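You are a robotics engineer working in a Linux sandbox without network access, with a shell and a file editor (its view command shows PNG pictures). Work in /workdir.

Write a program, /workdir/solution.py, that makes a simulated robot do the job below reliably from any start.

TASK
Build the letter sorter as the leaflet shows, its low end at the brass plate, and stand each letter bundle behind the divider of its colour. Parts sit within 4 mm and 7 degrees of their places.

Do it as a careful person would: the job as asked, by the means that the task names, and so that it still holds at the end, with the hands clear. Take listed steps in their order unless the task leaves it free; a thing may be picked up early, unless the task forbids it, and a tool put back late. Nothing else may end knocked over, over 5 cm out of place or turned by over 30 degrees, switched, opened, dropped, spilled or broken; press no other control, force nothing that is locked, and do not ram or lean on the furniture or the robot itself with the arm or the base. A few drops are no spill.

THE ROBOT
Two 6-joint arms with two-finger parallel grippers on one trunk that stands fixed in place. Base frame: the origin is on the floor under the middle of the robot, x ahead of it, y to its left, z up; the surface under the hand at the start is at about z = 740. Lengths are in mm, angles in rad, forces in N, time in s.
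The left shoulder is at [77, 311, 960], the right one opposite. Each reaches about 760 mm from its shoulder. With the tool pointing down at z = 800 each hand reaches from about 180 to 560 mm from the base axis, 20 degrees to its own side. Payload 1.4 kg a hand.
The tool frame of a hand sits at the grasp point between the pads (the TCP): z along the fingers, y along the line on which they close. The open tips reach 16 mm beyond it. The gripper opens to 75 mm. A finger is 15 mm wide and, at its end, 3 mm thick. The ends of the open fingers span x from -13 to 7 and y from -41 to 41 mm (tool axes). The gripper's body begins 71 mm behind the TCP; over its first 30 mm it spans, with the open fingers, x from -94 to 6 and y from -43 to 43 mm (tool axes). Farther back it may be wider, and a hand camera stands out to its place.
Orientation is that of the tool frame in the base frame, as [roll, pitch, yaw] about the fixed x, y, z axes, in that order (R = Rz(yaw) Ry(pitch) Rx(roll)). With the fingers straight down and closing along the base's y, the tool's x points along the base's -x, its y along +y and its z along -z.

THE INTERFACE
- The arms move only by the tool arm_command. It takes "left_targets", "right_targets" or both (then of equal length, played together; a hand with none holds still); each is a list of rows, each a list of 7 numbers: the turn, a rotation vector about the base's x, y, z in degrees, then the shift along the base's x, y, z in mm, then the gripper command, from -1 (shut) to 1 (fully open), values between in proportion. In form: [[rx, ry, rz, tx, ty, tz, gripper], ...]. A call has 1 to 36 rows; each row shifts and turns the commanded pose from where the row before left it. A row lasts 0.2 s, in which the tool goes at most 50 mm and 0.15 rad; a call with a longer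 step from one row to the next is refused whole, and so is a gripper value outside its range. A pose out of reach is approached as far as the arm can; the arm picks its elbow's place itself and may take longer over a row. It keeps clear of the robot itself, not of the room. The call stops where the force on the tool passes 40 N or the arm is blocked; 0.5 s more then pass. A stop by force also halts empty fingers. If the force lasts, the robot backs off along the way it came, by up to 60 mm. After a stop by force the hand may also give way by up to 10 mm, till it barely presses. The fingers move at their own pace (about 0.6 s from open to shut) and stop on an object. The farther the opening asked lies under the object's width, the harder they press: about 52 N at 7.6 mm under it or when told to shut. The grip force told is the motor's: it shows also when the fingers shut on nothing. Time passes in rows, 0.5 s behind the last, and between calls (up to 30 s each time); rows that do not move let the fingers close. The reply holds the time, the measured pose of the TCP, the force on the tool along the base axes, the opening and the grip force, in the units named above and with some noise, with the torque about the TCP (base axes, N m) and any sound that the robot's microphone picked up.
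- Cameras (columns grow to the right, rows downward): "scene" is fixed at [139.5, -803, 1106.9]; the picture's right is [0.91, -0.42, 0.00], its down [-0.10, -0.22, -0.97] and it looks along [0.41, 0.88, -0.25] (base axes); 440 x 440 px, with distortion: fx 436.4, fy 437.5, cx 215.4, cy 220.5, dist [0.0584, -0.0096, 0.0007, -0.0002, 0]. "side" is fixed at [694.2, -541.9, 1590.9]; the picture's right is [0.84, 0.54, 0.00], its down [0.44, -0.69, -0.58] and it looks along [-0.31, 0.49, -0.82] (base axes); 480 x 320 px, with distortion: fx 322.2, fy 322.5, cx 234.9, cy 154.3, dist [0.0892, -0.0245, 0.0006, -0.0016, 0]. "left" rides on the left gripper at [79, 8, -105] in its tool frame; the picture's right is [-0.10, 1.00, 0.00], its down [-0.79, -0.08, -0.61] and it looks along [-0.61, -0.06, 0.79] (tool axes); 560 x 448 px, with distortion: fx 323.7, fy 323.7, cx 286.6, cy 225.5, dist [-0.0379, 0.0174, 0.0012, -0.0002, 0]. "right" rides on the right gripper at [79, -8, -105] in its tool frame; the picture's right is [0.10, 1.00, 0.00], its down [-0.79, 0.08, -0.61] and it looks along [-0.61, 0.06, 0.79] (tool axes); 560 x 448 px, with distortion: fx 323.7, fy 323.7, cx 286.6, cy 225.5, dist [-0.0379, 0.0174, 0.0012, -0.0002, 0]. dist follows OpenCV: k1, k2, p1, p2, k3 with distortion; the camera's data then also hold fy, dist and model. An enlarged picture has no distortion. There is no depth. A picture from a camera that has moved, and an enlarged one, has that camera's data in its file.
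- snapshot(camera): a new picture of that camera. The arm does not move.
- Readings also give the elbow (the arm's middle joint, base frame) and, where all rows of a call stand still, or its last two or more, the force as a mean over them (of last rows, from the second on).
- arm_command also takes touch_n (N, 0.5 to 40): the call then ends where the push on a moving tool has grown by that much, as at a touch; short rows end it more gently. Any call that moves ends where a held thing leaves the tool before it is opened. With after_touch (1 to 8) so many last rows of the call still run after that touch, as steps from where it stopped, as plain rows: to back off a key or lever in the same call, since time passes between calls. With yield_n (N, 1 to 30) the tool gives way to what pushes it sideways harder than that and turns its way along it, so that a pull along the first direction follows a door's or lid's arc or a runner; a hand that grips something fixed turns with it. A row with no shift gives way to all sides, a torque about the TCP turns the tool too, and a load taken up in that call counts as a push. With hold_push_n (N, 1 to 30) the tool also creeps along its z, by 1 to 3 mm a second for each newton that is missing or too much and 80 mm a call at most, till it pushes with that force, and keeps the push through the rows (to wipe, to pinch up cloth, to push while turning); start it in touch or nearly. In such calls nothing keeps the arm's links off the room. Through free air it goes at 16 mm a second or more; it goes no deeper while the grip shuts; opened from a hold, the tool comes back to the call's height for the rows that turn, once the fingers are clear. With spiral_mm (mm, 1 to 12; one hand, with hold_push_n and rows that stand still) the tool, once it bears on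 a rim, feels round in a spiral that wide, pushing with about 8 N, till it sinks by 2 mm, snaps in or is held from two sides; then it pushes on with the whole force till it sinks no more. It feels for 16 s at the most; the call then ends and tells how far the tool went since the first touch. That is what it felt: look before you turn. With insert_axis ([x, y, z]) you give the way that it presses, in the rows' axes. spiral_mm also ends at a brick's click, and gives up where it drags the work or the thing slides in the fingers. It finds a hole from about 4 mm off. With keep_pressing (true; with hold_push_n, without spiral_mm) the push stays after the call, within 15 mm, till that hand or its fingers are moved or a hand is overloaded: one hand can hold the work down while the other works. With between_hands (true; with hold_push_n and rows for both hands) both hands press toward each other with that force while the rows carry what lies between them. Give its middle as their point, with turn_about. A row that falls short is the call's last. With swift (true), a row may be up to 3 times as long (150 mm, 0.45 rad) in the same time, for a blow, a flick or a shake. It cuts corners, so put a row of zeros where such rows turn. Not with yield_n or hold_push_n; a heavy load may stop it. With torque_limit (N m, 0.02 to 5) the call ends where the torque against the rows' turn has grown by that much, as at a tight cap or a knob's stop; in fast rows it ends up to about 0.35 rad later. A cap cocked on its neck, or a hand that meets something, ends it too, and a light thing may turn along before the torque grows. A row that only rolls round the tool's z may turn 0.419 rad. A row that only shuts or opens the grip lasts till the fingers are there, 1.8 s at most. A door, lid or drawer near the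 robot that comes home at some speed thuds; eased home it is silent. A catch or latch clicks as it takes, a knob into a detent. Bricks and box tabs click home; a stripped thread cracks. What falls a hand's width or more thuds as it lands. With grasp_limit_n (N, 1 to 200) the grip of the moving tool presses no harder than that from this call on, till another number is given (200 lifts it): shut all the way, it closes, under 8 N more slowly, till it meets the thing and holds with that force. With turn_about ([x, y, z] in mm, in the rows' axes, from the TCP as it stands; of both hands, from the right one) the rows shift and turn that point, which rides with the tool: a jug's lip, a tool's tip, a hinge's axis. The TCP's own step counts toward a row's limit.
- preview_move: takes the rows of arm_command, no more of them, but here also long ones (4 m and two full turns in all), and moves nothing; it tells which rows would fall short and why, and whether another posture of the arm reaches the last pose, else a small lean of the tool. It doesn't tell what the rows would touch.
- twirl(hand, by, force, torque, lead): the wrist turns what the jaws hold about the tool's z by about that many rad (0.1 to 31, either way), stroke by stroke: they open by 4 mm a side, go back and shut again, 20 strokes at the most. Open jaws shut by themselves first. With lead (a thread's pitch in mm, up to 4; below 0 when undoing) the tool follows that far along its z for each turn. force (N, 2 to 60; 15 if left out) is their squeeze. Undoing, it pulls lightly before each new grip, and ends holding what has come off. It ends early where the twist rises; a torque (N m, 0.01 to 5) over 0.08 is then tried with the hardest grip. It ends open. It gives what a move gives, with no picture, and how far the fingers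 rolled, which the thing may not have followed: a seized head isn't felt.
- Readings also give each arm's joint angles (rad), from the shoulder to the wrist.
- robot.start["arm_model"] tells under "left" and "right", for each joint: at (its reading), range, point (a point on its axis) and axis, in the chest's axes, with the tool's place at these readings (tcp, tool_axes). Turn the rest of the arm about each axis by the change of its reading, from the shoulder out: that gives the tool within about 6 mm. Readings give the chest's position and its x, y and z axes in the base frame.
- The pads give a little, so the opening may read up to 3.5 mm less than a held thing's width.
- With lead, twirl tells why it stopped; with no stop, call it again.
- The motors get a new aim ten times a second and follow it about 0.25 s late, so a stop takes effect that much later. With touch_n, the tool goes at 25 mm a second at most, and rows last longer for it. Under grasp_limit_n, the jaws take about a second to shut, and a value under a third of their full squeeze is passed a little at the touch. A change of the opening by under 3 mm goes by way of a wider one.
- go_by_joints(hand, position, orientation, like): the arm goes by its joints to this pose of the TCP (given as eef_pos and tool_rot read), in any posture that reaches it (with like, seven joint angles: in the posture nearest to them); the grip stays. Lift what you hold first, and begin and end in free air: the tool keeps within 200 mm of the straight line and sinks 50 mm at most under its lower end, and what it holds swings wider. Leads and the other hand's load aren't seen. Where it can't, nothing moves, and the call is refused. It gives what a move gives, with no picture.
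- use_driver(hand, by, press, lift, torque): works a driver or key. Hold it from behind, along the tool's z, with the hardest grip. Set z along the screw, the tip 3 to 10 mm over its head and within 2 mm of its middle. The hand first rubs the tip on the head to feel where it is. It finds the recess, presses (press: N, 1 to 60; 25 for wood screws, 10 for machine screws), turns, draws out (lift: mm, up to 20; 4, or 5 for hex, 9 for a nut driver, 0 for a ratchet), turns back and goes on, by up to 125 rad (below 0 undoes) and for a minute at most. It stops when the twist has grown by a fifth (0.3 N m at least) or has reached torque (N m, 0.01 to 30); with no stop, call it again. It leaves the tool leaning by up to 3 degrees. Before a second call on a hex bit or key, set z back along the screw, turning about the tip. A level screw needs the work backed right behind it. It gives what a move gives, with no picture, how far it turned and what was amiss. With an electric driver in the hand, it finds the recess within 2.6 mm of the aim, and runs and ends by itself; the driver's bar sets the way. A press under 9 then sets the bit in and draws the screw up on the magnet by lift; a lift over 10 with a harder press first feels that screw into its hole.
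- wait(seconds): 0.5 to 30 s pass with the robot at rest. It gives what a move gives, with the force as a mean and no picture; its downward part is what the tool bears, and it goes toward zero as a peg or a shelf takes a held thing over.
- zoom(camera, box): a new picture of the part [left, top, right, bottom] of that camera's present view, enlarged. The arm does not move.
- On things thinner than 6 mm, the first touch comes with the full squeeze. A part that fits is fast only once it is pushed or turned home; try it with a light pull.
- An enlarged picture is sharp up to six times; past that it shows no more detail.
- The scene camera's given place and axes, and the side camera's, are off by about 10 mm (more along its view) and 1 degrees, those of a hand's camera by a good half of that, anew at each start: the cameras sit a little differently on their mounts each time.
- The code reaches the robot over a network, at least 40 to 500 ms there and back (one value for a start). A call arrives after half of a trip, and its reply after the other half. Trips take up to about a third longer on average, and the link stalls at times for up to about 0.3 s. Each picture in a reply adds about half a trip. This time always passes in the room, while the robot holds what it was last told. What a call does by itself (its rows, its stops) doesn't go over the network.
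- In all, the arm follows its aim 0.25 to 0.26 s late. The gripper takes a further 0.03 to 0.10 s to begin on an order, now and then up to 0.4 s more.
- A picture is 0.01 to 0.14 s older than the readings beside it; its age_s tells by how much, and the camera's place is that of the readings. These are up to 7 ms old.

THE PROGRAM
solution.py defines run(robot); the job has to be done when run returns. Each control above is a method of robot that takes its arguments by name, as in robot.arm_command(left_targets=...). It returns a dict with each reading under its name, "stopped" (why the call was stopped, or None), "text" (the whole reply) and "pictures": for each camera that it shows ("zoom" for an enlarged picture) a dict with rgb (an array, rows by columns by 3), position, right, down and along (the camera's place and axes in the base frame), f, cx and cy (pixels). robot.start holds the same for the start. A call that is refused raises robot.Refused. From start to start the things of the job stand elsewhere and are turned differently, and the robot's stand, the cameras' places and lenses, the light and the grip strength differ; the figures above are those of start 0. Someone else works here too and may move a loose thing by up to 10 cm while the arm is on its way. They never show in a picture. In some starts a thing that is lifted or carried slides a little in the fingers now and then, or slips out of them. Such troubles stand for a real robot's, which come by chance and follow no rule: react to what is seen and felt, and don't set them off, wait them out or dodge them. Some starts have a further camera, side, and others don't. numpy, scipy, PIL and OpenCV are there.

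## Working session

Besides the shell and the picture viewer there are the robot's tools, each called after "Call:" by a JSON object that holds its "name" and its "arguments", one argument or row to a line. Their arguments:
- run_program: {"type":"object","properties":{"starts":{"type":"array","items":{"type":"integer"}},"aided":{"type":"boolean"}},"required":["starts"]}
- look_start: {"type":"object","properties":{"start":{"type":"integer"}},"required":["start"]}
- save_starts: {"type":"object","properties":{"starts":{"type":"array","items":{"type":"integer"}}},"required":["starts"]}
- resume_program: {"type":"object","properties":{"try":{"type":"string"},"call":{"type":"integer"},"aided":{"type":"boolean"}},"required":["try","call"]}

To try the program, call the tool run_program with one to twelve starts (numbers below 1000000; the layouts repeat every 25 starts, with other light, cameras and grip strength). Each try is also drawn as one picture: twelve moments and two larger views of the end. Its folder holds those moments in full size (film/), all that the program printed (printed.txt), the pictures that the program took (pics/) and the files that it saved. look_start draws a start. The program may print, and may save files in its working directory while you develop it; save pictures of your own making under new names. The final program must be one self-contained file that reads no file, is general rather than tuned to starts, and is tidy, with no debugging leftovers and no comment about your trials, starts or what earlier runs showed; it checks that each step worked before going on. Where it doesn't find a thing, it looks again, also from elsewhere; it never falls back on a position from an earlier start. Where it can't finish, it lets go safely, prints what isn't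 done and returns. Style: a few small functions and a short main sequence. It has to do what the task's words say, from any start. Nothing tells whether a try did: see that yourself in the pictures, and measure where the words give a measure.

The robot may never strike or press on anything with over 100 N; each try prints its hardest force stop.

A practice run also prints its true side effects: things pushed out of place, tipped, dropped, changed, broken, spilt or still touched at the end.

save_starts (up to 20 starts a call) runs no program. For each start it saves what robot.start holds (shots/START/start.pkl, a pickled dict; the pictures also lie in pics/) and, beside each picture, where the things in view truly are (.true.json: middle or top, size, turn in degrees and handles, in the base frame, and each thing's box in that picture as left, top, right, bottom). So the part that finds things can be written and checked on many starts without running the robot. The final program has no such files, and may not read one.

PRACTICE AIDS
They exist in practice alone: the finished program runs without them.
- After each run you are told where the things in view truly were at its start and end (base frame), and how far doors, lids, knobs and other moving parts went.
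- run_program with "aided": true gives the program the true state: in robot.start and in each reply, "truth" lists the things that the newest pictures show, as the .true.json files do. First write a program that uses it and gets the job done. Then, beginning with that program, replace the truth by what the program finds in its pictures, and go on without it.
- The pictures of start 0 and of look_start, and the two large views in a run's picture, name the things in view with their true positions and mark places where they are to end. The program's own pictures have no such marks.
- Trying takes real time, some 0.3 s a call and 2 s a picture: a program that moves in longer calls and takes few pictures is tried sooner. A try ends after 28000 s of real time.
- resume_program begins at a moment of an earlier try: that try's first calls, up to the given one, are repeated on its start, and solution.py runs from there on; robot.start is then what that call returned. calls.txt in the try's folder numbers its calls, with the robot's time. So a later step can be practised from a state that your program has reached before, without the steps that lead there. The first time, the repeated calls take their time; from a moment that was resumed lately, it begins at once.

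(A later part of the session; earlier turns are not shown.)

```bash
cd /workdir; dev/build.sh dbg; cat src/g_handle.py src/i_job.py
```

```text
1919 solution.py


# ---------------------------------------------------------------- handling things

LIFT = 25  # takes a part clear of its slot or groove


def home_in(hand, goal, look, tolerance, out=Z):
    """Moves to the pose that goal() gives and looks, until the fingertips or the foot of the part are there.

    It always arrives from above, so that the joints' friction acts as it will on the way down.
    """
    for attempt in range(7):
        hand.go(shifted(goal(), max(10, (hand.T - goal())[:3, 3] @ out) * out), goal(), pace=15)
        look()
        points = apply(hand.hold, hand.part.corners[::2]) if hand.part else [(-15, 0, 16), (15, 0, 16)]
        off = apply(hand.T, points) - apply(hand.eased(goal()), points)
        if norm(off - .6 * np.outer(off @ out, out), axis=1).max() < tolerance + attempt / 8:
            return
    raise Trouble(f'the {hand.name} hand does not settle where it should')


def approach(hand, scene, thing, grip):
    """Has the other hand make way, and moves to above the grip on a thing."""
    other = scene.other(hand)
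    if other.side * other.T[1, 3] < 100 or thing.base not in scene.holders:
        stand_back(other, scene)
    hand.opening = thing.opening()
    hand.travel(thing.T @ grip, scene.headroom())


def eye_on(hand, scene, thing, spread=(3, 3, 3, 10, 10, 10)):
    """Measures with the hand's camera where a thing is: with its base if it has one, or else by itself."""
    if thing.base or thing in scene.bases:
        sight(hand, scene, thing.base or thing)
    else:
        view, solids = hand.look(), scene.things + [scene.other(hand)]
        if abs(unit(apply(inv(thing.T), view.T[:3, 3]) - thing.middle)[1]) < .2:
            spread = (1, .05, 1, .1, 8, .1)  # seen edge on, it tells little of where it is within its own plane
        thing.share = best_fit([view], [thing], solids, (thing, thing.T, spread, None), (6, 4), (18, 6, 4), (50, 12, 4))
    if thing.share < .35:
        raise Lost(thing) if thing in scene.bases else Missing(thing)


def take(hand, scene, thing, grip, out=Z):
    """Comes to a thing from the direction out, and closes on it at the grip. Returns its pose in the tool frame."""
    eye_on(hand, scene, thing)
    width, clear = thing.width(grip), ((apply(thing.T, thing.corners) - (thing.T @ grip)[:3, 3]) @ out).max() + 28
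    for up in [clear] + [20] * int(clear > 65):
        home_in(hand, lambda: shifted(thing.T @ grip, up * out), lambda: eye_on(hand, scene, thing),
                np.clip((hand.opening - width) / 6, .7, 2.5), out)
    hand.go(thing.T @ grip, pace=8)
    off = own_step(thing.T @ grip, hand.T) * BETWEEN_PADS
    tilted = 40 * np.sqrt(1 - min(1, abs(grip[:3, 1]).max()) ** 2)  # a slant grip shuts only as the thing is lifted
    if not -2.8 < hand.grip(0) + 1 - width < 2.8 + tilted or abs(off[5]) > 12:
        let_go(hand, thing, out)
        raise Trouble(f'the grip on the {thing.name} has failed')
    return inv(grip @ pose(off[3:], off[:3]))


def let_go(hand, thing, out=Z):
    """Opens the hand and draws it back."""
    hand.part = None
    hand.grip(np.clip(hand.width + 5, thing.release, 75))
    hand.go(shifted(hand.T, (thing.depth + 40) * out))


def drag(hand, scene, base, goal):
    """Takes the base that the hand has hold of to the goal, in short pulls between which the hand eases its weight off."""
    start, target, hold = hand.T, goal @ inv(base.T) @ hand.T, inv(hand.T) @ base.T
    for _ in range(int(norm(step_to(start, target)[3:]) / 25) + 8):
        step = step_to(hand.T, target)
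        length = norm(step[2:5] * (2, 1, 1))
        if length < 5:
            return
        step[2:5] *= min(1, 25 / length)
        step[5] = min(0, step[5]) + max(0, hand.force[2]) / 3
        hand.follow([stepped(hand.T, step)], pace=6)
        scene.move(base, stepped(start, step_to(start, hand.T) * FLAT) @ hold)


def slide(scene, base, step):
    """Drags a base over the table by the step, and looks where it has got to."""
    hand, thing, grip = best_handle(scene, base, step)
    approach(hand, scene, thing, grip)
    take(hand, scene, thing, grip)
    start = base.T
    with suppress(Trouble):
        drag(hand, scene, base, stepped(start, step))
        sight(hand, scene, base)  # the play of the handle in its slot may have left it short
        drag(hand, scene, base, stepped(start, step))
    try:
        hand.relax()
        let_go(hand, thing)
        sight(hand, scene, base)
    except Lost:
        find_again(scene, base)
    finally:
        base.dragged += step_to(start, base.T)


def close_up(observer, scene, part):
    """A fitted view of the plinth, enlarged on it and on the part."""
    focus = np.concatenate([apply(thing.T, thing.corners) for thing in (scene.plinth, part)])
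    return sight(observer, scene, scene.plinth, focus)


def watch(hand, scene):
    """Measures the part in the hand against the plinth, with the other hand's camera and with the hand's own."""
    part, plinth = hand.part, scene.plinth
    side, own = close_up(scene.other(hand), scene, part), hand.look()
    movers = [side, own, part] + scene.group(plinth)[1:]
    start, trials = [mover.T for mover in movers], []
    for radii, slid in (((), 0), ((6, 4), 0), ((18, 6, 4), 0), ((50, 12, 4), 0), ((70, 16, 4), 1)):
        place_all(movers, start)
        fit([side], [part], scene.things + [hand], [(part, part.T, (3, 4 + 6 * slid, 3, 12, 12, 12), None)], radii)
        if slid:
            lock(hand, own, scene, plinth)
        else:
            own.T = part.T @ inv(hand.hold) @ hand.mount
        side.riders = side.riders[:1] + [(hand.shape, inv(side.T) @ own.T @ inv(hand.mount))]
        beliefs = [(side, side.T, LOOSE_VIEW, None), (own, own.T, LOOSE_VIEW, None),
                   (part, inv(own.T) @ part.T, (.7, 2, .7, 4, 1, 4), own)] + standing(scene, plinth)
        share = fit([side, own], scene.group(plinth) + [part], scene.things, beliefs, (12, 5, 4))
        trials.append(((share + part.share) / 2 * credible(hand, own), [mover.T for mover in movers]))
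        side.riders = side.riders[:1]
        if trials[-1][0] > .87:
            break
    share, poses = max(trials, key=lambda trial: trial[0])
    place_all(movers, poses if share > FOUND else start)
    if share <= FOUND:
        raise Trouble(f'the {part.name} is not seen in the hand')
    hand.hold = inv(own.T @ inv(hand.mount)) @ part.T
    hand.seen_from(own)


def in_place(scene, part, aside, above):
    """Whether the corners of a part's foot lie no farther aside of and above their places, and it stands upright."""
    goal = scene.plinth.T @ part.place
    off = apply(part.T, part.corners[::2]) - apply(goal, part.corners[::2])
    return norm(off[:, :2], axis=1).max() < aside and abs(off[:, 2]).max() < above and near(part.T, goal, 9, 6.5)


def wedged(hand, scene):
    """Looks whether the plinth hangs on a part that has just been lifted, and if so sets both down again."""
    def within(distance):
        watch(hand, scene)
        return near(hand.part.T, scene.plinth.T @ hand.part.place, distance, 15)

    with suppress(Trouble):  # a plinth off the table may not be recognised
        if not within(18):
            return False
    hand.go(shifted(hand.T, -LIFT * Z), pace=4)
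    return within(35)


def insert(hand, scene, goal):
    """Lines the part in the hand up above the goal, a pose on the plinth, and lowers it. If it misses, it is lifted again."""
    part = hand.part
    # A divider with a higher step behind its slot comes down clear of that step, and then slides in along it.
    guided = part.kind == 'divider' and part.place[1, 3] < SLOT_X[-1]

    def above(up, behind=0):
        return scene.plinth.T @ pose((0, behind * guided, up)) @ goal @ inv(hand.hold)

    if not near(hand.eased(above(0)), above(0), 60, 12):
        raise Trouble(f'the place of the {part.name} is out of reach')
    for up, tolerance in part.hovers:
        home_in(hand, lambda: above(up, -1.5), lambda: watch(hand, scene), tolerance)
    hand.go(*[above(up, 2)] * bool(guided), above(-3, 1), pace=5)
    with suppress(Trouble):
        watch(hand, scene)
        if in_place(scene, part, 3.2 if part.kind == 'bundle' else 5.5, 11.5):  # boards drop home by themselves
            return
    hand.relax()
    caught = max(0, apply(inv(scene.plinth.T @ goal) @ part.T, part.corners[::2])[:, 2].max())
    hand.go(above(caught), above(caught + LIFT), pace=5)  # level first, or it binds and takes along what it stands in
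    if not wedged(hand, scene):
        raise Trouble(f'the {part.name} has not gone in')


def put(hand, scene):
    """Carries the part in the hand to its place on the plinth, seats it and lets go."""
    part, tool = hand.part, scene.plinth.T @ hand.part.place @ inv(hand.hold)
    # A rail catches when its far end rubs on the groove's end. After a miss, the aim goes a little to either side.
    aside = pose((.6 * np.sign(inv(hand.hold)[0, 3]) * (part.kind == 'rail'), (0, .8, -.8)[scene.troubles % 3], 0))
    if not near(hand.T, shifted(tool, LIFT * Z), 30, 15):
        hand.travel(tool, scene.headroom())
    if not wedged(hand, scene):
        insert(hand, scene, part.place @ aside)
    part.base, part.seat = scene.plinth, part.place
    let_go(hand, part)


def put_back(hand, scene):
    """Stands the part in the hand in its slot again."""
    part, holder = hand.part, scene.holder_of(hand.part)
    seats = [part.slot, part.slot @ pose(turn=180 * Z)]
    seat = max(seats, key=lambda seat: hand.reach(holder.T @ seat @ inv(hand.hold)))

    def above(up):
        return shifted(holder.T @ seat @ inv(hand.hold), up * Z)

    stand_back(scene.other(hand), scene)
    hand.travel(above(0), scene.headroom())
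    sight(hand, scene, holder)
    home_in(hand, lambda: above(28), lambda: sight(hand, scene, holder), 1.4)
    hand.go(above(-1), pace=5)
    part.base, part.seat, part.fallen = holder, seat, False
    let_go(hand, part)


def lay_down(hand, scene):
    """Lowers the part in the hand onto the freest spot of the table and lets go."""
    part, spots = hand.part, np.mgrid[scene.front + 70:560:20, -500:501:20, TABLE + 10:TABLE + 11].reshape(3, -1).T
    low = hand.raised(pose(turn=hand.posture(hand.T)[1][0] * Z) @ DOWN, TABLE)
    tools = np.array([shifted(low, (spot - apply(low @ hand.hold, part.middle)) * (1, 1, 0)) for spot in spots])
    best = np.argmax(np.minimum(clearance(spots, solids_of(scene.bases)), 120) + 3 * spare_reach(hand, tools))
    with suppress(Trouble):
        hand.travel(tools[best], scene.headroom())
        hand.go(tools[best], pace=6)
    let_go(hand, part)


# ---------------------------------------------------------------- the job

def arrange(scene, part):
    """Slides the plinth and the part's holder as far as it takes to have both in reach."""
    for _ in range(5):
        settled = scene.arranged is not None and near(scene.arranged, scene.plinth.T, 30, 10)
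        if not settled and (step := plinth_slide(scene)) is not None:
            slide(scene, scene.plinth, step)
        elif part.base in scene.holders and (step := holder_slide(scene, part)) is not None:
            slide(scene, part.base, step)
            scene.arranged = None
        else:
            break
    scene.arranged = scene.plinth.T


def build(scene, part):
    """Puts a part in, from its holder or from wherever an earlier attempt has left it, and checks it."""
    if part.fallen:
        retrieve(scene, part)
    elif scene.troubles == 5 and scene.hand_with(part):
        put_back(scene.hand_with(part), scene)
    hand, plinth = scene.hand_for(part), scene.plinth
    observer = scene.other(hand)
    arrange(scene, part)
    if not hand.part:
        grip, part.place = best_way(scene, part)
        hand.hold = inv(grip)
        approach(hand, scene, part, grip)
    observer.opening, place = 75, plinth.T @ part.place
    observer.travel(lookout(observer, scene, place, place @ inv(hand.hold)), scene.headroom())
    if not hand.part:
        hand.hold = take(hand, scene, part, grip)
        hand.part, part.base = part, None
        hand.go(shifted(hand.T, LIFT * Z), pace=6)
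    sight(observer, scene, plinth)
    put(hand, scene)
    close_up(observer, scene, part)
    if part.share < .3 or not in_place(scene, part, 4, 3.5):
        raise Trouble(f'the {part.name} has not stayed in its place')


def recover(scene, trouble):
    """Finds out how things stand after a trouble."""
    for hand in scene.hands:
        if (part := hand.part) and hand.width < 1:
            part.T = shifted(part.T, Z * (TABLE - apply(part.T, part.corners)[:, 2].min()))
            part.fallen, hand.part = True, None
    if isinstance(trouble, Missing) and not scene.hand_with(trouble.part):
        trouble.part.fallen, trouble.part.base = True, None
    scene.arranged = None
    if isinstance(trouble, Lost):
        find_again(scene, trouble.base)


def persist(task, scene, *arguments):
    """Does a task, and after a trouble takes stock and tries again."""
    last = None
    for scene.troubles in range(12):
        try:
            if last:
                recover(scene, last)
            return task(scene, *arguments)
        except Trouble as trouble:
            print(f'Trouble: {trouble}.')
            last = trouble
    raise last


def misplaced(scene):
    """The parts that neither hand's camera shows in their places."""
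    doubtful = scene.parts
    for hand in scene.hands:
        stand_back(scene.other(hand), scene)
        place = scene.plinth.T @ doubtful[-1].place
        hand.opening = 75
        hand.travel(lookout(hand, scene, place, scene.other(hand).T), scene.headroom())
        sight(hand, scene, scene.plinth)
        close_up(hand, scene, doubtful[-1])
        doubtful = [part for part in doubtful if part.share < .25 or not in_place(scene, part, 5, 5)]
        if not doubtful:
            break
    return doubtful


def withdraw(scene):
    """Sets down what the hands still hold, and takes them clear of the work."""
    for hand in scene.hands:
        with suppress(Trouble):
            if hand.part and hand.width > 1 and not hand.part.fallen:
                put_back(hand, scene)
        with suppress(Trouble):
            if hand.part and hand.width > 1:
                lay_down(hand, scene)
        with suppress(Trouble):
            hand.part = None
            stand_back(hand, scene)


def run(robot):
    scene = Scene(robot)
    undone = list(scene.parts)
    try:
        persist(survey, scene)
        for part in scene.parts:
            persist(build, scene, part)
            undone.remove(part)
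        undone = persist(misplaced, scene)
    except Exception as trouble:  # whatever it was, the hands must still let go
        print(f'Giving up: {trouble}.')
    withdraw(scene)
    print('Not in place: ' + ', '.join(part.name for part in undone) + '.' if undone else 'The sorter is built and filled.')
```

Call:
{"name": "run_program", "arguments": {
  "starts": [0,1,2,3,4,5,6,7,8,9,10,11],
  "aided": true
}}

```text
start 0: the program ran to its end; ended at 1198 s after 558 calls; force stops 0; side effects: none; picture: runs/049_start0/film.png
truly, at the start (base frame, mm): sorter plinth middle [486.0, -50.0, 752.0], turned 90.0 degrees; stepped rail middle [595.0, 212.0, 797.0], turned -84.0 degrees; stepped rail middle [632.0, 216.0, 797.0], turned -84.0 degrees; green divider middle [521.0, 205.0, 794.0], turned -84.0 degrees; yellow divider middle [411.0, 194.0, 794.0], turned -84.0 degrees; red divider middle [558.0, 209.0, 794.0], turned -84.0 degrees; blue divider middle [448.0, 198.0, 794.0], turned -84.0 degrees; black divider middle [484.0, 201.0, 794.0], turned -84.0 degrees; green letter bundle middle [551.0, -312.0, 793.0], turned -109.0 degrees; yellow letter bundle middle [441.0, -274.0, 793.0], turned -109.0 degrees; red letter bundle middle [606.0, -331.0, 793.0], turned -109.0 degrees; blue letter bundle middle [496.0, -293.0, 793.0], turned -109.0 degrees; letter holder middle [523.0, -302.0, 753.0], turned -109.0 degrees; board holder middle [521.0, 205.0, 751.0], turned -84.0 degrees
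truly, at the end (base frame, mm): sorter plinth middle [407.0, -53.0, 752.0], turned 99.0 degrees; stepped rail middle [399.0, -3.0, 799.0], turned -171.0 degrees; stepped rail middle [415.0, -102.0, 799.0], turned -171.0 degrees; green divider middle [486.0, -40.0, 812.0], turned -81.0 degrees; yellow divider middle [446.0, -46.0, 826.0], turned -81.0 degrees; red divider middle [407.0, -53.0, 840.0], turned -81.0 degrees; blue divider middle [367.0, -59.0, 854.0], turned -81.0 degrees; black divider middle [328.0, -66.0, 868.0], turned 99.0 degrees; green letter bundle middle [467.0, -43.0, 851.0], turned -80.0 degrees; yellow letter bundle middle [426.0, -49.0, 865.0], turned 99.0 degrees; red letter bundle middle [388.0, -55.0, 879.0], turned -81.0 degrees; blue letter bundle middle [347.0, -64.0, 893.0], turned 99.0 degrees; letter holder middle [529.0, -303.0, 753.0], turned -110.0 degrees; board holder middle [514.0, 210.0, 751.0], turned -90.0 degrees
DROP 188 [('red divider', array([454., 211., 830.]))] stopped in row 17 
Trouble: the left hand was stopped in row 17 (left hand): the held thing left the tool.
DROP 309 [('yellow divider', array([411., 229., 831.]))] stopped in row 10 
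Trouble: the left hand was stopped in row 10 (left hand): the held thing left the tool.
The sorter is built and filled.
calls 558 t 1197.3 cpu 137

start 1: the program ran to its end; ended at 904 s after 580 calls; force stops 0; side effects: none; picture: runs/049_start1/film.png
truly, at the start (base frame, mm): sorter plinth middle [506.0, 22.0, 752.0], turned -76.0 degrees; stepped rail middle [584.0, 269.0, 797.0], turned -105.0 degrees; stepped rail middle [619.0, 259.0, 797.0], turned -105.0 degrees; green divider middle [512.0, 288.0, 794.0], turned -105.0 degrees; yellow divider middle [405.0, 318.0, 794.0], turned -105.0 degrees; red divider middle [548.0, 279.0, 794.0], turned -105.0 degrees; blue divider middle [441.0, 308.0, 794.0], turned -105.0 degrees; black divider middle [477.0, 298.0, 794.0], turned -105.0 degrees; green letter bundle middle [570.0, -282.0, 793.0], turned -109.0 degrees; yellow letter bundle middle [460.0, -244.0, 793.0], turned -109.0 degrees; red letter bundle middle [625.0, -301.0, 793.0], turned -109.0 degrees; blue letter bundle middle [515.0, -263.0, 793.0], turned -109.0 degrees; letter holder middle [542.0, -273.0, 753.0], turned -109.0 degrees; board holder middle [512.0, 288.0, 751.0], turned -105.0 degrees
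truly, at the end (base frame, mm): sorter plinth middle [408.0, 7.0, 752.0], turned -87.0 degrees; stepped rail middle [411.0, -43.0, 799.0], turned 4.0 degrees; stepped rail middle [406.0, 57.0, 799.0], turned 4.0 degrees; green divider middle [329.0, 1.0, 812.0], turned -87.0 degrees; yellow divider middle [368.0, 4.0, 826.0], turned -87.0 degrees; red divider middle [408.0, 7.0, 840.0], turned -87.0 degrees; blue divider middle [448.0, 10.0, 854.0], turned -87.0 degrees; black divider middle [488.0, 12.0, 868.0], turned 93.0 degrees; green letter bundle middle [349.0, 4.0, 851.0], turned -87.0 degrees; yellow letter bundle middle [388.0, 6.0, 865.0], turned -87.0 degrees; red letter bundle middle [427.0, 9.0, 879.0], turned -86.0 degrees; blue letter bundle middle [469.0, 11.0, 893.0], turned -87.0 degrees; board holder middle [510.0, 296.0, 751.0], turned -102.0 degrees; letter holder middle [545.0, -275.0, 753.0], turned -109.0 degrees
DROP 76 [('first rail', array([538., 338., 808.]))] stopped in row 8 (
Trouble: the left hand was stopped in row 8 (left hand): the held thing left the tool.
Trouble: the second rail has not gone in.
Trouble: the green divider has not gone in.
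Trouble: the letter holder is not where it was.
The sorter is built and filled.
calls 580 t 904.4 cpu 151

start 2: the program ran to its end; ended at 1136 s after 594 calls; force stops 0; side effects: none; picture: runs/049_start2/film.png
truly, at the start (base frame, mm): sorter plinth middle [535.0, -122.0, 752.0], turned -92.0 degrees; stepped rail middle [594.0, 127.0, 797.0], turned -106.0 degrees; stepped rail middle [630.0, 117.0, 797.0], turned -106.0 degrees; green divider middle [523.0, 148.0, 794.0], turned -106.0 degrees; yellow divider middle [417.0, 180.0, 794.0], turned -106.0 degrees; red divider middle [559.0, 138.0, 794.0], turned -106.0 degrees; blue divider middle [452.0, 169.0, 794.0], turned -106.0 degrees; black divider middle [488.0, 159.0, 794.0], turned -106.0 degrees; green letter bundle middle [578.0, -326.0, 793.0], turned -86.0 degrees; yellow letter bundle middle [463.0, -334.0, 793.0], turned -86.0 degrees; red letter bundle middle [636.0, -321.0, 793.0], turned -86.0 degrees; blue letter bundle middle [520.0, -330.0, 793.0], turned -86.0 degrees; letter holder middle [549.0, -328.0, 753.0], turned -86.0 degrees
truly, at the end (base frame, mm): sorter plinth middle [439.0, -41.0, 752.0], turned -90.0 degrees; stepped rail middle [439.0, -91.0, 799.0], turned 0.0 degrees; stepped rail middle [439.0, 9.0, 799.0], turned 0.0 degrees; green divider middle [360.0, -41.0, 812.0], turned -90.0 degrees; yellow divider middle [399.0, -41.0, 826.0], turned -90.0 degrees; red divider middle [439.0, -42.0, 840.0], turned -90.0 degrees; blue divider middle [479.0, -41.0, 854.0], turned 90.0 degrees; black divider middle [519.0, -41.0, 868.0], turned 90.0 degrees; green letter bundle middle [378.0, -41.0, 851.0], turned -90.0 degrees; yellow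 letter bundle middle [419.0, -41.0, 865.0], turned -90.0 degrees; red letter bundle middle [459.0, -42.0, 879.0], turned 90.0 degrees; blue letter bundle middle [499.0, -41.0, 893.0], turned -90.0 degrees; letter holder middle [552.0, -328.0, 753.0], turned -86.0 degrees; board holder middle [543.0, 167.0, 751.0], turned -98.0 degrees
Trouble: the second rail has not gone in.
The sorter is built and filled.
calls 594 t 1135.3 cpu 137

start 3: the program ran to its end; ended at 755 s after 432 calls; force stops 0; side effects: none; picture: runs/049_start3/film.png
truly, at the start (base frame, mm): sorter plinth middle [468.0, -5.0, 752.0], turned -178.0 degrees; stepped rail middle [567.0, 322.0, 797.0], turned -67.0 degrees; stepped rail middle [601.0, 336.0, 797.0], turned -67.0 degrees; green divider middle [499.0, 293.0, 794.0], turned -67.0 degrees; yellow divider middle [397.0, 249.0, 794.0], turned -67.0 degrees; red divider middle [533.0, 307.0, 794.0], turned -67.0 degrees; blue divider middle [431.0, 264.0, 794.0], turned -67.0 degrees; black divider middle [465.0, 278.0, 794.0], turned -67.0 degrees; green letter bundle middle [536.0, -259.0, 793.0], turned -82.0 degrees; yellow letter bundle middle [421.0, -274.0, 793.0], turned -82.0 degrees; red letter bundle middle [594.0, -251.0, 793.0], turned -82.0 degrees; blue letter bundle middle [479.0, -266.0, 793.0], turned -82.0 degrees; letter holder middle [508.0, -262.0, 753.0], turned -82.0 degrees; board holder middle [499.0, 293.0, 751.0], turned -67.0 degrees
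truly, at the end (base frame, mm): sorter plinth middle [387.0, -18.0, 752.0], turned -178.0 degrees; stepped rail middle [337.0, -21.0, 799.0], turned -88.0 degrees; stepped rail middle [437.0, -17.0, 799.0], turned -88.0 degrees; green divider middle [383.0, 61.0, 812.0], turned -178.0 degrees; yellow divider middle [386.0, 22.0, 826.0], turned 2.0 degrees; red divider middle [386.0, -18.0, 840.0], turned 2.0 degrees; blue divider middle [389.0, -58.0, 854.0], turned 2.0 degrees; black divider middle [390.0, -98.0, 868.0], turned 2.0 degrees; green letter bundle middle [386.0, 44.0, 851.0], turned -178.0 degrees; yellow letter bundle middle [385.0, 2.0, 865.0], turned -177.0 degrees; red letter bundle middle [388.0, -38.0, 879.0], turned -178.0 degrees; blue letter bundle middle [390.0, -78.0, 893.0], turned -177.0 degrees; board holder middle [482.0, 289.0, 751.0], turned -68.0 degrees; letter holder middle [504.0, -262.0, 753.0], turned -83.0 degrees
The sorter is built and filled.
calls 432 t 754.9 cpu 125

start 4: the program ran to its end; ended at 582 s after 315 calls; force stops 1, the hardest at 44 N; side effects: ls divider0 on the floor; picture: runs/049_start4/film.png
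truly, at the start (base frame, mm): sorter plinth middle [503.0, -69.0, 752.0], turned -85.0 degrees; stepped rail middle [549.0, 176.0, 797.0], turned -99.0 degrees; stepped rail middle [586.0, 170.0, 797.0], turned -99.0 degrees; green divider middle [476.0, 188.0, 794.0], turned -99.0 degrees; yellow divider middle [366.0, 205.0, 794.0], turned -99.0 degrees; red divider middle [513.0, 182.0, 794.0], turned -99.0 degrees; blue divider middle [403.0, 199.0, 794.0], turned -99.0 degrees; black divider middle [439.0, 193.0, 794.0], turned -99.0 degrees; green letter bundle middle [523.0, -321.0, 793.0], turned -88.0 degrees; yellow letter bundle middle [407.0, -325.0, 793.0], turned -88.0 degrees; red letter bundle middle [581.0, -318.0, 793.0], turned -88.0 degrees; blue letter bundle middle [465.0, -323.0, 793.0], turned -88.0 degrees; letter holder middle [494.0, -322.0, 753.0], turned -88.0 degrees; board holder middle [476.0, 188.0, 751.0], turned -99.0 degrees
truly, at the end (base frame, mm): sorter plinth middle [395.0, -27.0, 752.0], turned -96.0 degrees; stepped rail middle [390.0, -77.0, 799.0], turned -6.0 degrees; stepped rail middle [400.0, 23.0, 799.0], turned -6.0 degrees; green divider middle [243.0, -14.0, 2.0], turned -112.0 degrees; yellow divider middle [332.0, 205.0, 794.0], turned -99.0 degrees; red divider middle [395.0, -27.0, 840.0], turned -96.0 degrees; blue divider middle [435.0, -31.0, 854.0], turned -96.0 degrees; black divider middle [475.0, -35.0, 868.0], turned -96.0 degrees; green letter bundle middle [523.0, -321.0, 793.0], turned -88.0 degrees; yellow letter bundle middle [407.0, -325.0, 793.0], turned -88.0 degrees; red letter bundle middle [581.0, -318.0, 793.0], turned -88.0 degrees; blue letter bundle middle [465.0, -323.0, 793.0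], turned -88.0 degrees; letter holder middle [494.0, -322.0, 753.0], turned -88.0 degrees; board holder middle [444.0, 190.0, 751.0], turned -99.0 degrees
Trouble: the left hand was stopped in row 9 (left hand): the force on the tool passed its limit at 44 N (the readings are from after the stop).
Trouble: the green divider has not stayed in its place.
Trouble: the green divider is not where it should be.
Trouble: the green divider cannot be found.
Trouble: the green divider cannot be found.
Trouble: the green divider cannot be found.
Trouble: the green divider cannot be found.
Trouble: the green divider cannot be found.
Trouble: the green divider cannot be found.
Trouble: the green divider cannot be found.
Trouble: the green divider cannot be found.
Trouble: the green divider cannot be found.
Giving up: the green divider cannot be found.
Not in place: green divider, yellow divider, red bundle, blue bundle, green bundle, yellow bundle.
calls 315 t 582.1 cpu 117

start 5: the program ran to its end; ended at 837 s after 556 calls; force stops 0; side effects: none; picture: runs/049_start5/film.png
truly, at the start (base frame, mm): sorter plinth middle [447.0, -93.0, 752.0], turned -98.0 degrees; stepped rail middle [562.0, 157.0, 797.0], turned -104.0 degrees; stepped rail middle [598.0, 148.0, 797.0], turned -104.0 degrees; green divider middle [490.0, 174.0, 794.0], turned -104.0 degrees; yellow divider middle [382.0, 200.0, 794.0], turned -104.0 degrees; red divider middle [526.0, 165.0, 794.0], turned -104.0 degrees; blue divider middle [418.0, 192.0, 794.0], turned -104.0 degrees; black divider middle [454.0, 183.0, 794.0], turned -104.0 degrees; green letter bundle middle [554.0, -312.0, 793.0], turned -86.0 degrees; yellow letter bundle middle [438.0, -320.0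, 793.0], turned -86.0 degrees; red letter bundle middle [612.0, -307.0, 793.0], turned -86.0 degrees; blue letter bundle middle [496.0, -316.0, 793.0], turned -86.0 degrees; letter holder middle [525.0, -314.0, 753.0], turned -86.0 degrees; board holder middle [490.0, 174.0, 751.0], turned -104.0 degrees
truly, at the end (base frame, mm): sorter plinth middle [401.0, -51.0, 752.0], turned -99.0 degrees; stepped rail middle [394.0, -100.0, 799.0], turned -9.0 degrees; stepped rail middle [410.0, -1.0, 799.0], turned -9.0 degrees; green divider middle [323.0, -38.0, 812.0], turned -99.0 degrees; yellow divider middle [362.0, -45.0, 826.0], turned -99.0 degrees; red divider middle [401.0, -50.0, 840.0], turned -99.0 degrees; blue divider middle [441.0, -56.0, 854.0], turned -99.0 degrees; black divider middle [481.0, -63.0, 868.0], turned -99.0 degrees; green letter bundle middle [342.0, -41.0, 851.0], turned -99.0 degrees; yellow letter bundle middle [382.0, -48.0, 865.0], turned -99.0 degrees; red letter bundle middle [421.0, -54.0, 879.0], turned 81.0 degrees; blue letter bundle middle [461.0, -62.0, 893.0], turned -99.0 degrees; board holder middle [495.0, 181.0, 751.0], turned -107.0 degrees; letter holder middle [530.0, -314.0, 753.0], turned -87.0 degrees
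Trouble: the left hand does not settle where it should.
Trouble: the green divider has not gone in.
Trouble: the left hand does not settle where it should.
The sorter is built and filled.
calls 556 t 837.0 cpu 133

start 6: the program ran to its end; ended at 613 s after 423 calls; force stops 0; side effects: none; picture: runs/049_start6/film.png
truly, at the start (base frame, mm): sorter plinth middle [442.0, -72.0, 752.0], turned -88.0 degrees; stepped rail middle [606.0, 155.0, 797.0], turned -97.0 degrees; stepped rail middle [642.0, 151.0, 797.0], turned -97.0 degrees; green divider middle [532.0, 165.0, 794.0], turned -97.0 degrees; yellow divider middle [422.0, 179.0, 794.0], turned -97.0 degrees; red divider middle [569.0, 160.0, 794.0], turned -97.0 degrees; blue divider middle [459.0, 174.0, 794.0], turned -97.0 degrees; black divider middle [496.0, 170.0, 794.0], turned -97.0 degrees; green letter bundle middle [491.0, -310.0, 793.0], turned -107.0 degrees; yellow letter bundle middle [380.0, -276.0, 793.0], turned -107.0 degrees; red letter bundle middle [546.0, -328.0, 793.0], turned -107.0 degrees; blue letter bundle middle [435.0, -293.0, 793.0], turned -107.0 degrees; letter holder middle [463.0, -302.0, 753.0], turned -107.0 degrees; board holder middle [532.0, 165.0, 751.0], turned -97.0 degrees
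truly, at the end (base frame, mm): sorter plinth middle [407.0, -30.0, 752.0], turned -99.0 degrees; stepped rail middle [400.0, -79.0, 799.0], turned -9.0 degrees; stepped rail middle [415.0, 20.0, 799.0], turned -9.0 degrees; green divider middle [329.0, -18.0, 812.0], turned -99.0 degrees; yellow divider middle [368.0, -24.0, 826.0], turned -98.0 degrees; red divider middle [407.0, -30.0, 840.0], turned -98.0 degrees; blue divider middle [447.0, -35.0, 854.0], turned -98.0 degrees; black divider middle [486.0, -41.0, 868.0], turned -98.0 degrees; green letter bundle middle [349.0, -20.0, 851.0], turned -99.0 degrees; yellow letter bundle middle [387.0, -26.0, 865.0], turned -99.0 degrees; red letter bundle middle [428.0, -32.0, 879.0], turned -99.0 degrees; blue letter bundle middle [468.0, -39.0, 893.0], turned -99.0 degrees; letter holder middle [463.0, -302.0, 753.0], turned -107.0 degrees; board holder middle [540.0, 158.0, 751.0], turned -99.0 degrees
Trouble: the left hand does not settle where it should.
The sorter is built and filled.
calls 423 t 612.8 cpu 88

start 7: the program ran to its end; ended at 658 s after 438 calls; force stops 0; side effects: none; picture: runs/049_start7/film.png
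truly, at the start (base frame, mm): sorter plinth middle [504.0, -29.0, 752.0], turned -95.0 degrees; stepped rail middle [526.0, 211.0, 797.0], turned -88.0 degrees; stepped rail middle [563.0, 212.0, 797.0], turned -88.0 degrees; green divider middle [452.0, 209.0, 794.0], turned -88.0 degrees; yellow divider middle [341.0, 206.0, 794.0], turned -88.0 degrees; red divider middle [489.0, 210.0, 794.0], turned -88.0 degrees; blue divider middle [378.0, 207.0, 794.0], turned -88.0 degrees; black divider middle [415.0, 208.0, 794.0], turned -88.0 degrees; green letter bundle middle [568.0, -279.0, 793.0], turned -104.0 degrees; yellow letter bundle middle [455.0, -252.0, 793.0], turned -104.0 degrees; red letter bundle middle [624.0, -293.0, 793.0], turned -104.0 degrees; blue letter bundle middle [512.0, -265.0, 793.0], turned -104.0 degrees; board holder middle [452.0, 209.0, 751.0], turned -88.0 degrees; letter holder middle [540.0, -272.0, 753.0], turned -104.0 degrees
truly, at the end (base frame, mm): sorter plinth middle [404.0, -16.0, 752.0], turned -95.0 degrees; stepped rail middle [401.0, -65.0, 799.0], turned -5.0 degrees; stepped rail middle [409.0, 34.0, 799.0], turned -5.0 degrees; green divider middle [325.0, -9.0, 812.0], turned -95.0 degrees; yellow divider middle [365.0, -13.0, 826.0], turned -95.0 degrees; red divider middle [405.0, -16.0, 840.0], turned -95.0 degrees; blue divider middle [444.0, -20.0, 854.0], turned -95.0 degrees; black divider middle [486.0, -23.0, 868.0], turned -95.0 degrees; green letter bundle middle [345.0, -10.0, 851.0], turned -95.0 degrees; yellow letter bundle middle [384.0, -14.0, 865.0], turned -95.0 degrees; red letter bundle middle [425.0, -18.0, 879.0], turned -95.0 degrees; blue letter bundle middle [465.0, -21.0, 893.0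], turned -95.0 degrees; board holder middle [452.0, 209.0, 751.0], turned -88.0 degrees; letter holder middle [544.0, -272.0, 753.0], turned -104.0 degrees
Trouble: the red bundle has not gone in.
Trouble: the red bundle has not gone in.
Trouble: the red bundle has not gone in.
The sorter is built and filled.
calls 438 t 657.7 cpu 92

start 8: the program ran to its end; ended at 666 s after 428 calls; force stops 0; side effects: none; picture: runs/049_start8/film.png
truly, at the start (base frame, mm): sorter plinth middle [482.0, 7.0, 752.0], turned -89.0 degrees; stepped rail middle [540.0, 235.0, 797.0], turned -102.0 degrees; stepped rail middle [576.0, 227.0, 797.0], turned -102.0 degrees; green divider middle [468.0, 250.0, 794.0], turned -102.0 degrees; yellow divider middle [359.0, 274.0, 794.0], turned -102.0 degrees; red divider middle [504.0, 243.0, 794.0], turned -102.0 degrees; blue divider middle [395.0, 266.0, 794.0], turned -102.0 degrees; black divider middle [431.0, 258.0, 794.0], turned -102.0 degrees; green letter bundle middle [560.0, -229.0, 793.0], turned -73.0 degrees; yellow letter bundle middle [449.0, -263.0, 793.0], turned -73.0 degrees; red letter bundle middle [616.0, -213.0, 793.0], turned -73.0 degrees; blue letter bundle middle [505.0, -246.0, 793.0], turned -73.0 degrees; letter holder middle [533.0, -238.0, 753.0], turned -73.0 degrees; board holder middle [468.0, 250.0, 751.0], turned -102.0 degrees
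truly, at the end (base frame, mm): sorter plinth middle [405.0, -4.0, 752.0], turned -78.0 degrees; stepped rail middle [416.0, -53.0, 799.0], turned 12.0 degrees; stepped rail middle [396.0, 45.0, 799.0], turned 12.0 degrees; green divider middle [327.0, -20.0, 812.0], turned -78.0 degrees; yellow divider middle [366.0, -12.0, 826.0], turned -78.0 degrees; red divider middle [405.0, -4.0, 840.0], turned -78.0 degrees; blue divider middle [444.0, 4.0, 854.0], turned -78.0 degrees; black divider middle [484.0, 12.0, 868.0], turned -78.0 degrees; green letter bundle middle [346.0, -16.0, 851.0], turned -79.0 degrees; yellow letter bundle middle [384.0, -8.0, 865.0], turned -79.0 degrees; red letter bundle middle [424.0, 1.0, 879.0], turned 102.0 degrees; blue letter bundle middle [464.0, 8.0, 893.0], turned 101.0 degrees; board holder middle [452.0, 254.0, 751.0], turned -102.0 degrees; letter holder middle [537.0, -236.0, 753.0], turned -74.0 degrees
Trouble: the left arm has come to the end of its reach.
The sorter is built and filled.
calls 428 t 665.8 cpu 101

start 9: the program ran to its end; ended at 714 s after 375 calls; force stops 0; side effects: none; picture: runs/049_start9/film.png
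truly, at the start (base frame, mm): sorter plinth middle [435.0, -90.0, 752.0], turned -98.0 degrees; stepped rail middle [507.0, 161.0, 797.0], turned -107.0 degrees; stepped rail middle [542.0, 150.0, 797.0], turned -107.0 degrees; green divider middle [436.0, 182.0, 794.0], turned -107.0 degrees; yellow divider middle [330.0, 215.0, 794.0], turned -107.0 degrees; red divider middle [471.0, 172.0, 794.0], turned -107.0 degrees; blue divider middle [365.0, 204.0, 794.0], turned -107.0 degrees; black divider middle [401.0, 193.0, 794.0], turned -107.0 degrees; green letter bundle middle [434.0, -332.0, 793.0], turned -98.0 degrees; yellow letter bundle middle [319.0, -316.0, 793.0], turned -98.0 degrees; red letter bundle middle [491.0, -340.0, 793.0], turned -98.0 degrees; blue letter bundle middle [376.0, -324.0, 793.0], turned -98.0 degrees; letter holder middle [405.0, -328.0, 753.0], turned -98.0 degrees; board holder middle [436.0, 182.0, 751.0], turned -107.0 degrees
truly, at the end (base frame, mm): sorter plinth middle [360.0, -65.0, 752.0], turned -99.0 degrees; stepped rail middle [353.0, -115.0, 799.0], turned -9.0 degrees; stepped rail middle [369.0, -16.0, 799.0], turned -9.0 degrees; green divider middle [282.0, -52.0, 812.0], turned -99.0 degrees; yellow divider middle [321.0, -58.0, 826.0], turned -99.0 degrees; red divider middle [360.0, -65.0, 840.0], turned -99.0 degrees; blue divider middle [400.0, -72.0, 854.0], turned -99.0 degrees; black divider middle [439.0, -78.0, 868.0], turned -99.0 degrees; green letter bundle middle [301.0, -55.0, 851.0], turned -99.0 degrees; yellow letter bundle middle [340.0, -62.0, 865.0], turned -99.0 degrees; red letter bundle middle [380.0, -68.0, 879.0], turned -100.0 degrees; blue letter bundle middle [420.0, -75.0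, 893.0], turned -99.0 degrees; letter holder middle [405.0, -328.0, 753.0], turned -98.0 degrees; board holder middle [417.0, 186.0, 751.0], turned -106.0 degrees
The sorter is built and filled.
calls 375 t 714.3 cpu 117

start 10: the program ran to its end; ended at 721 s after 540 calls; force stops 0; side effects: none; picture: runs/049_start10/film.png
truly, at the start (base frame, mm): sorter plinth middle [451.0, 5.0, 752.0], turned -113.0 degrees; stepped rail middle [488.0, 265.0, 797.0], turned -106.0 degrees; stepped rail middle [524.0, 254.0, 797.0], turned -106.0 degrees; green divider middle [417.0, 285.0, 794.0], turned -106.0 degrees; yellow divider middle [311.0, 316.0, 794.0], turned -106.0 degrees; red divider middle [453.0, 275.0, 794.0], turned -106.0 degrees; blue divider middle [346.0, 305.0, 794.0], turned -106.0 degrees; black divider middle [382.0, 295.0, 794.0], turned -106.0 degrees; green letter bundle middle [467.0, -289.0, 793.0], turned -111.0 degrees; yellow letter bundle middle [359.0, -248.0, 793.0], turned -111.0 degrees; red letter bundle middle [522.0, -309.0, 793.0], turned -111.0 degrees; blue letter bundle middle [413.0, -268.0, 793.0], turned -111.0 degrees; board holder middle [417.0, 285.0, 751.0], turned -106.0 degrees; letter holder middle [440.0, -279.0, 753.0], turned -111.0 degrees
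truly, at the end (base frame, mm): sorter plinth middle [371.0, -15.0, 752.0], turned -102.0 degrees; stepped rail middle [361.0, -64.0, 799.0], turned -12.0 degrees; stepped rail middle [382.0, 33.0, 799.0], turned -12.0 degrees; green divider middle [293.0, 1.0, 812.0], turned -102.0 degrees; yellow divider middle [332.0, -7.0, 826.0], turned -102.0 degrees; red divider middle [371.0, -15.0, 840.0], turned -102.0 degrees; blue divider middle [410.0, -24.0, 854.0], turned -102.0 degrees; black divider middle [451.0, -33.0, 868.0], turned -102.0 degrees; green letter bundle middle [313.0, -4.0, 851.0], turned -102.0 degrees; yellow letter bundle middle [351.0, -11.0, 865.0], turned -102.0 degrees; red letter bundle middle [391.0, -21.0, 879.0], turned -102.0 degrees; blue letter bundle middle [431.0, -30.0, 893.0], turned -102.0 degrees; board holder middle [417.0, 285.0, 751.0], turned -106.0 degrees; letter holder middle [440.0, -279.0, 753.0], turned -111.0 degrees
Trouble: the left hand does not settle where it should.
Trouble: the green divider has not gone in.
Trouble: the left hand does not settle where it should.
Trouble: the green divider has not gone in.
Trouble: the green divider has not stayed in its place.
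The sorter is built and filled.
calls 540 t 721.2 cpu 122

start 11: the program ran to its end; ended at 772 s after 429 calls; force stops 0; side effects: none; picture: runs/049_start11/film.png
truly, at the start (base frame, mm): sorter plinth middle [517.0, -47.0, 752.0], turned -99.0 degrees; stepped rail middle [593.0, 224.0, 797.0], turned -106.0 degrees; stepped rail middle [629.0, 213.0, 797.0], turned -106.0 degrees; green divider middle [522.0, 244.0, 794.0], turned -106.0 degrees; yellow divider middle [415.0, 275.0, 794.0], turned -106.0 degrees; red divider middle [558.0, 234.0, 794.0], turned -106.0 degrees; blue divider middle [451.0, 265.0, 794.0], turned -106.0 degrees; black divider middle [486.0, 254.0, 794.0], turned -106.0 degrees; green letter bundle middle [546.0, -274.0, 793.0], turned -97.0 degrees; yellow letter bundle middle [431.0, -261.0, 793.0], turned -97.0 degrees; red letter bundle middle [604.0, -281.0, 793.0], turned -97.0 degrees; blue letter bundle middle [489.0, -268.0, 793.0], turned -97.0 degrees; letter holder middle [517.0, -271.0, 753.0], turned -97.0 degrees; board holder middle [522.0, 244.0, 751.0], turned -106.0 degrees
truly, at the end (base frame, mm): sorter plinth middle [396.0, -48.0, 752.0], turned -99.0 degrees; stepped rail middle [389.0, -98.0, 799.0], turned -9.0 degrees; stepped rail middle [405.0, 1.0, 799.0], turned -9.0 degrees; green divider middle [318.0, -36.0, 812.0], turned -99.0 degrees; yellow divider middle [357.0, -43.0, 826.0], turned -99.0 degrees; red divider middle [397.0, -48.0, 840.0], turned -99.0 degrees; blue divider middle [436.0, -55.0, 854.0], turned -99.0 degrees; black divider middle [478.0, -62.0, 868.0], turned -99.0 degrees; green letter bundle middle [337.0, -38.0, 851.0], turned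 -99.0 degrees; yellow letter bundle middle [377.0, -46.0, 865.0], turned -99.0 degrees; red letter bundle middle [417.0, -52.0, 879.0], turned -100.0 degrees; blue letter bundle middle [456.0, -58.0, 893.0], turned -99.0 degrees; letter holder middle [516.0, -269.0, 753.0], turned -97.0 degrees; board holder middle [527.0, 241.0, 751.0], turned -107.0 degrees
The sorter is built and filled.
calls 429 t 772.0 cpu 86
```

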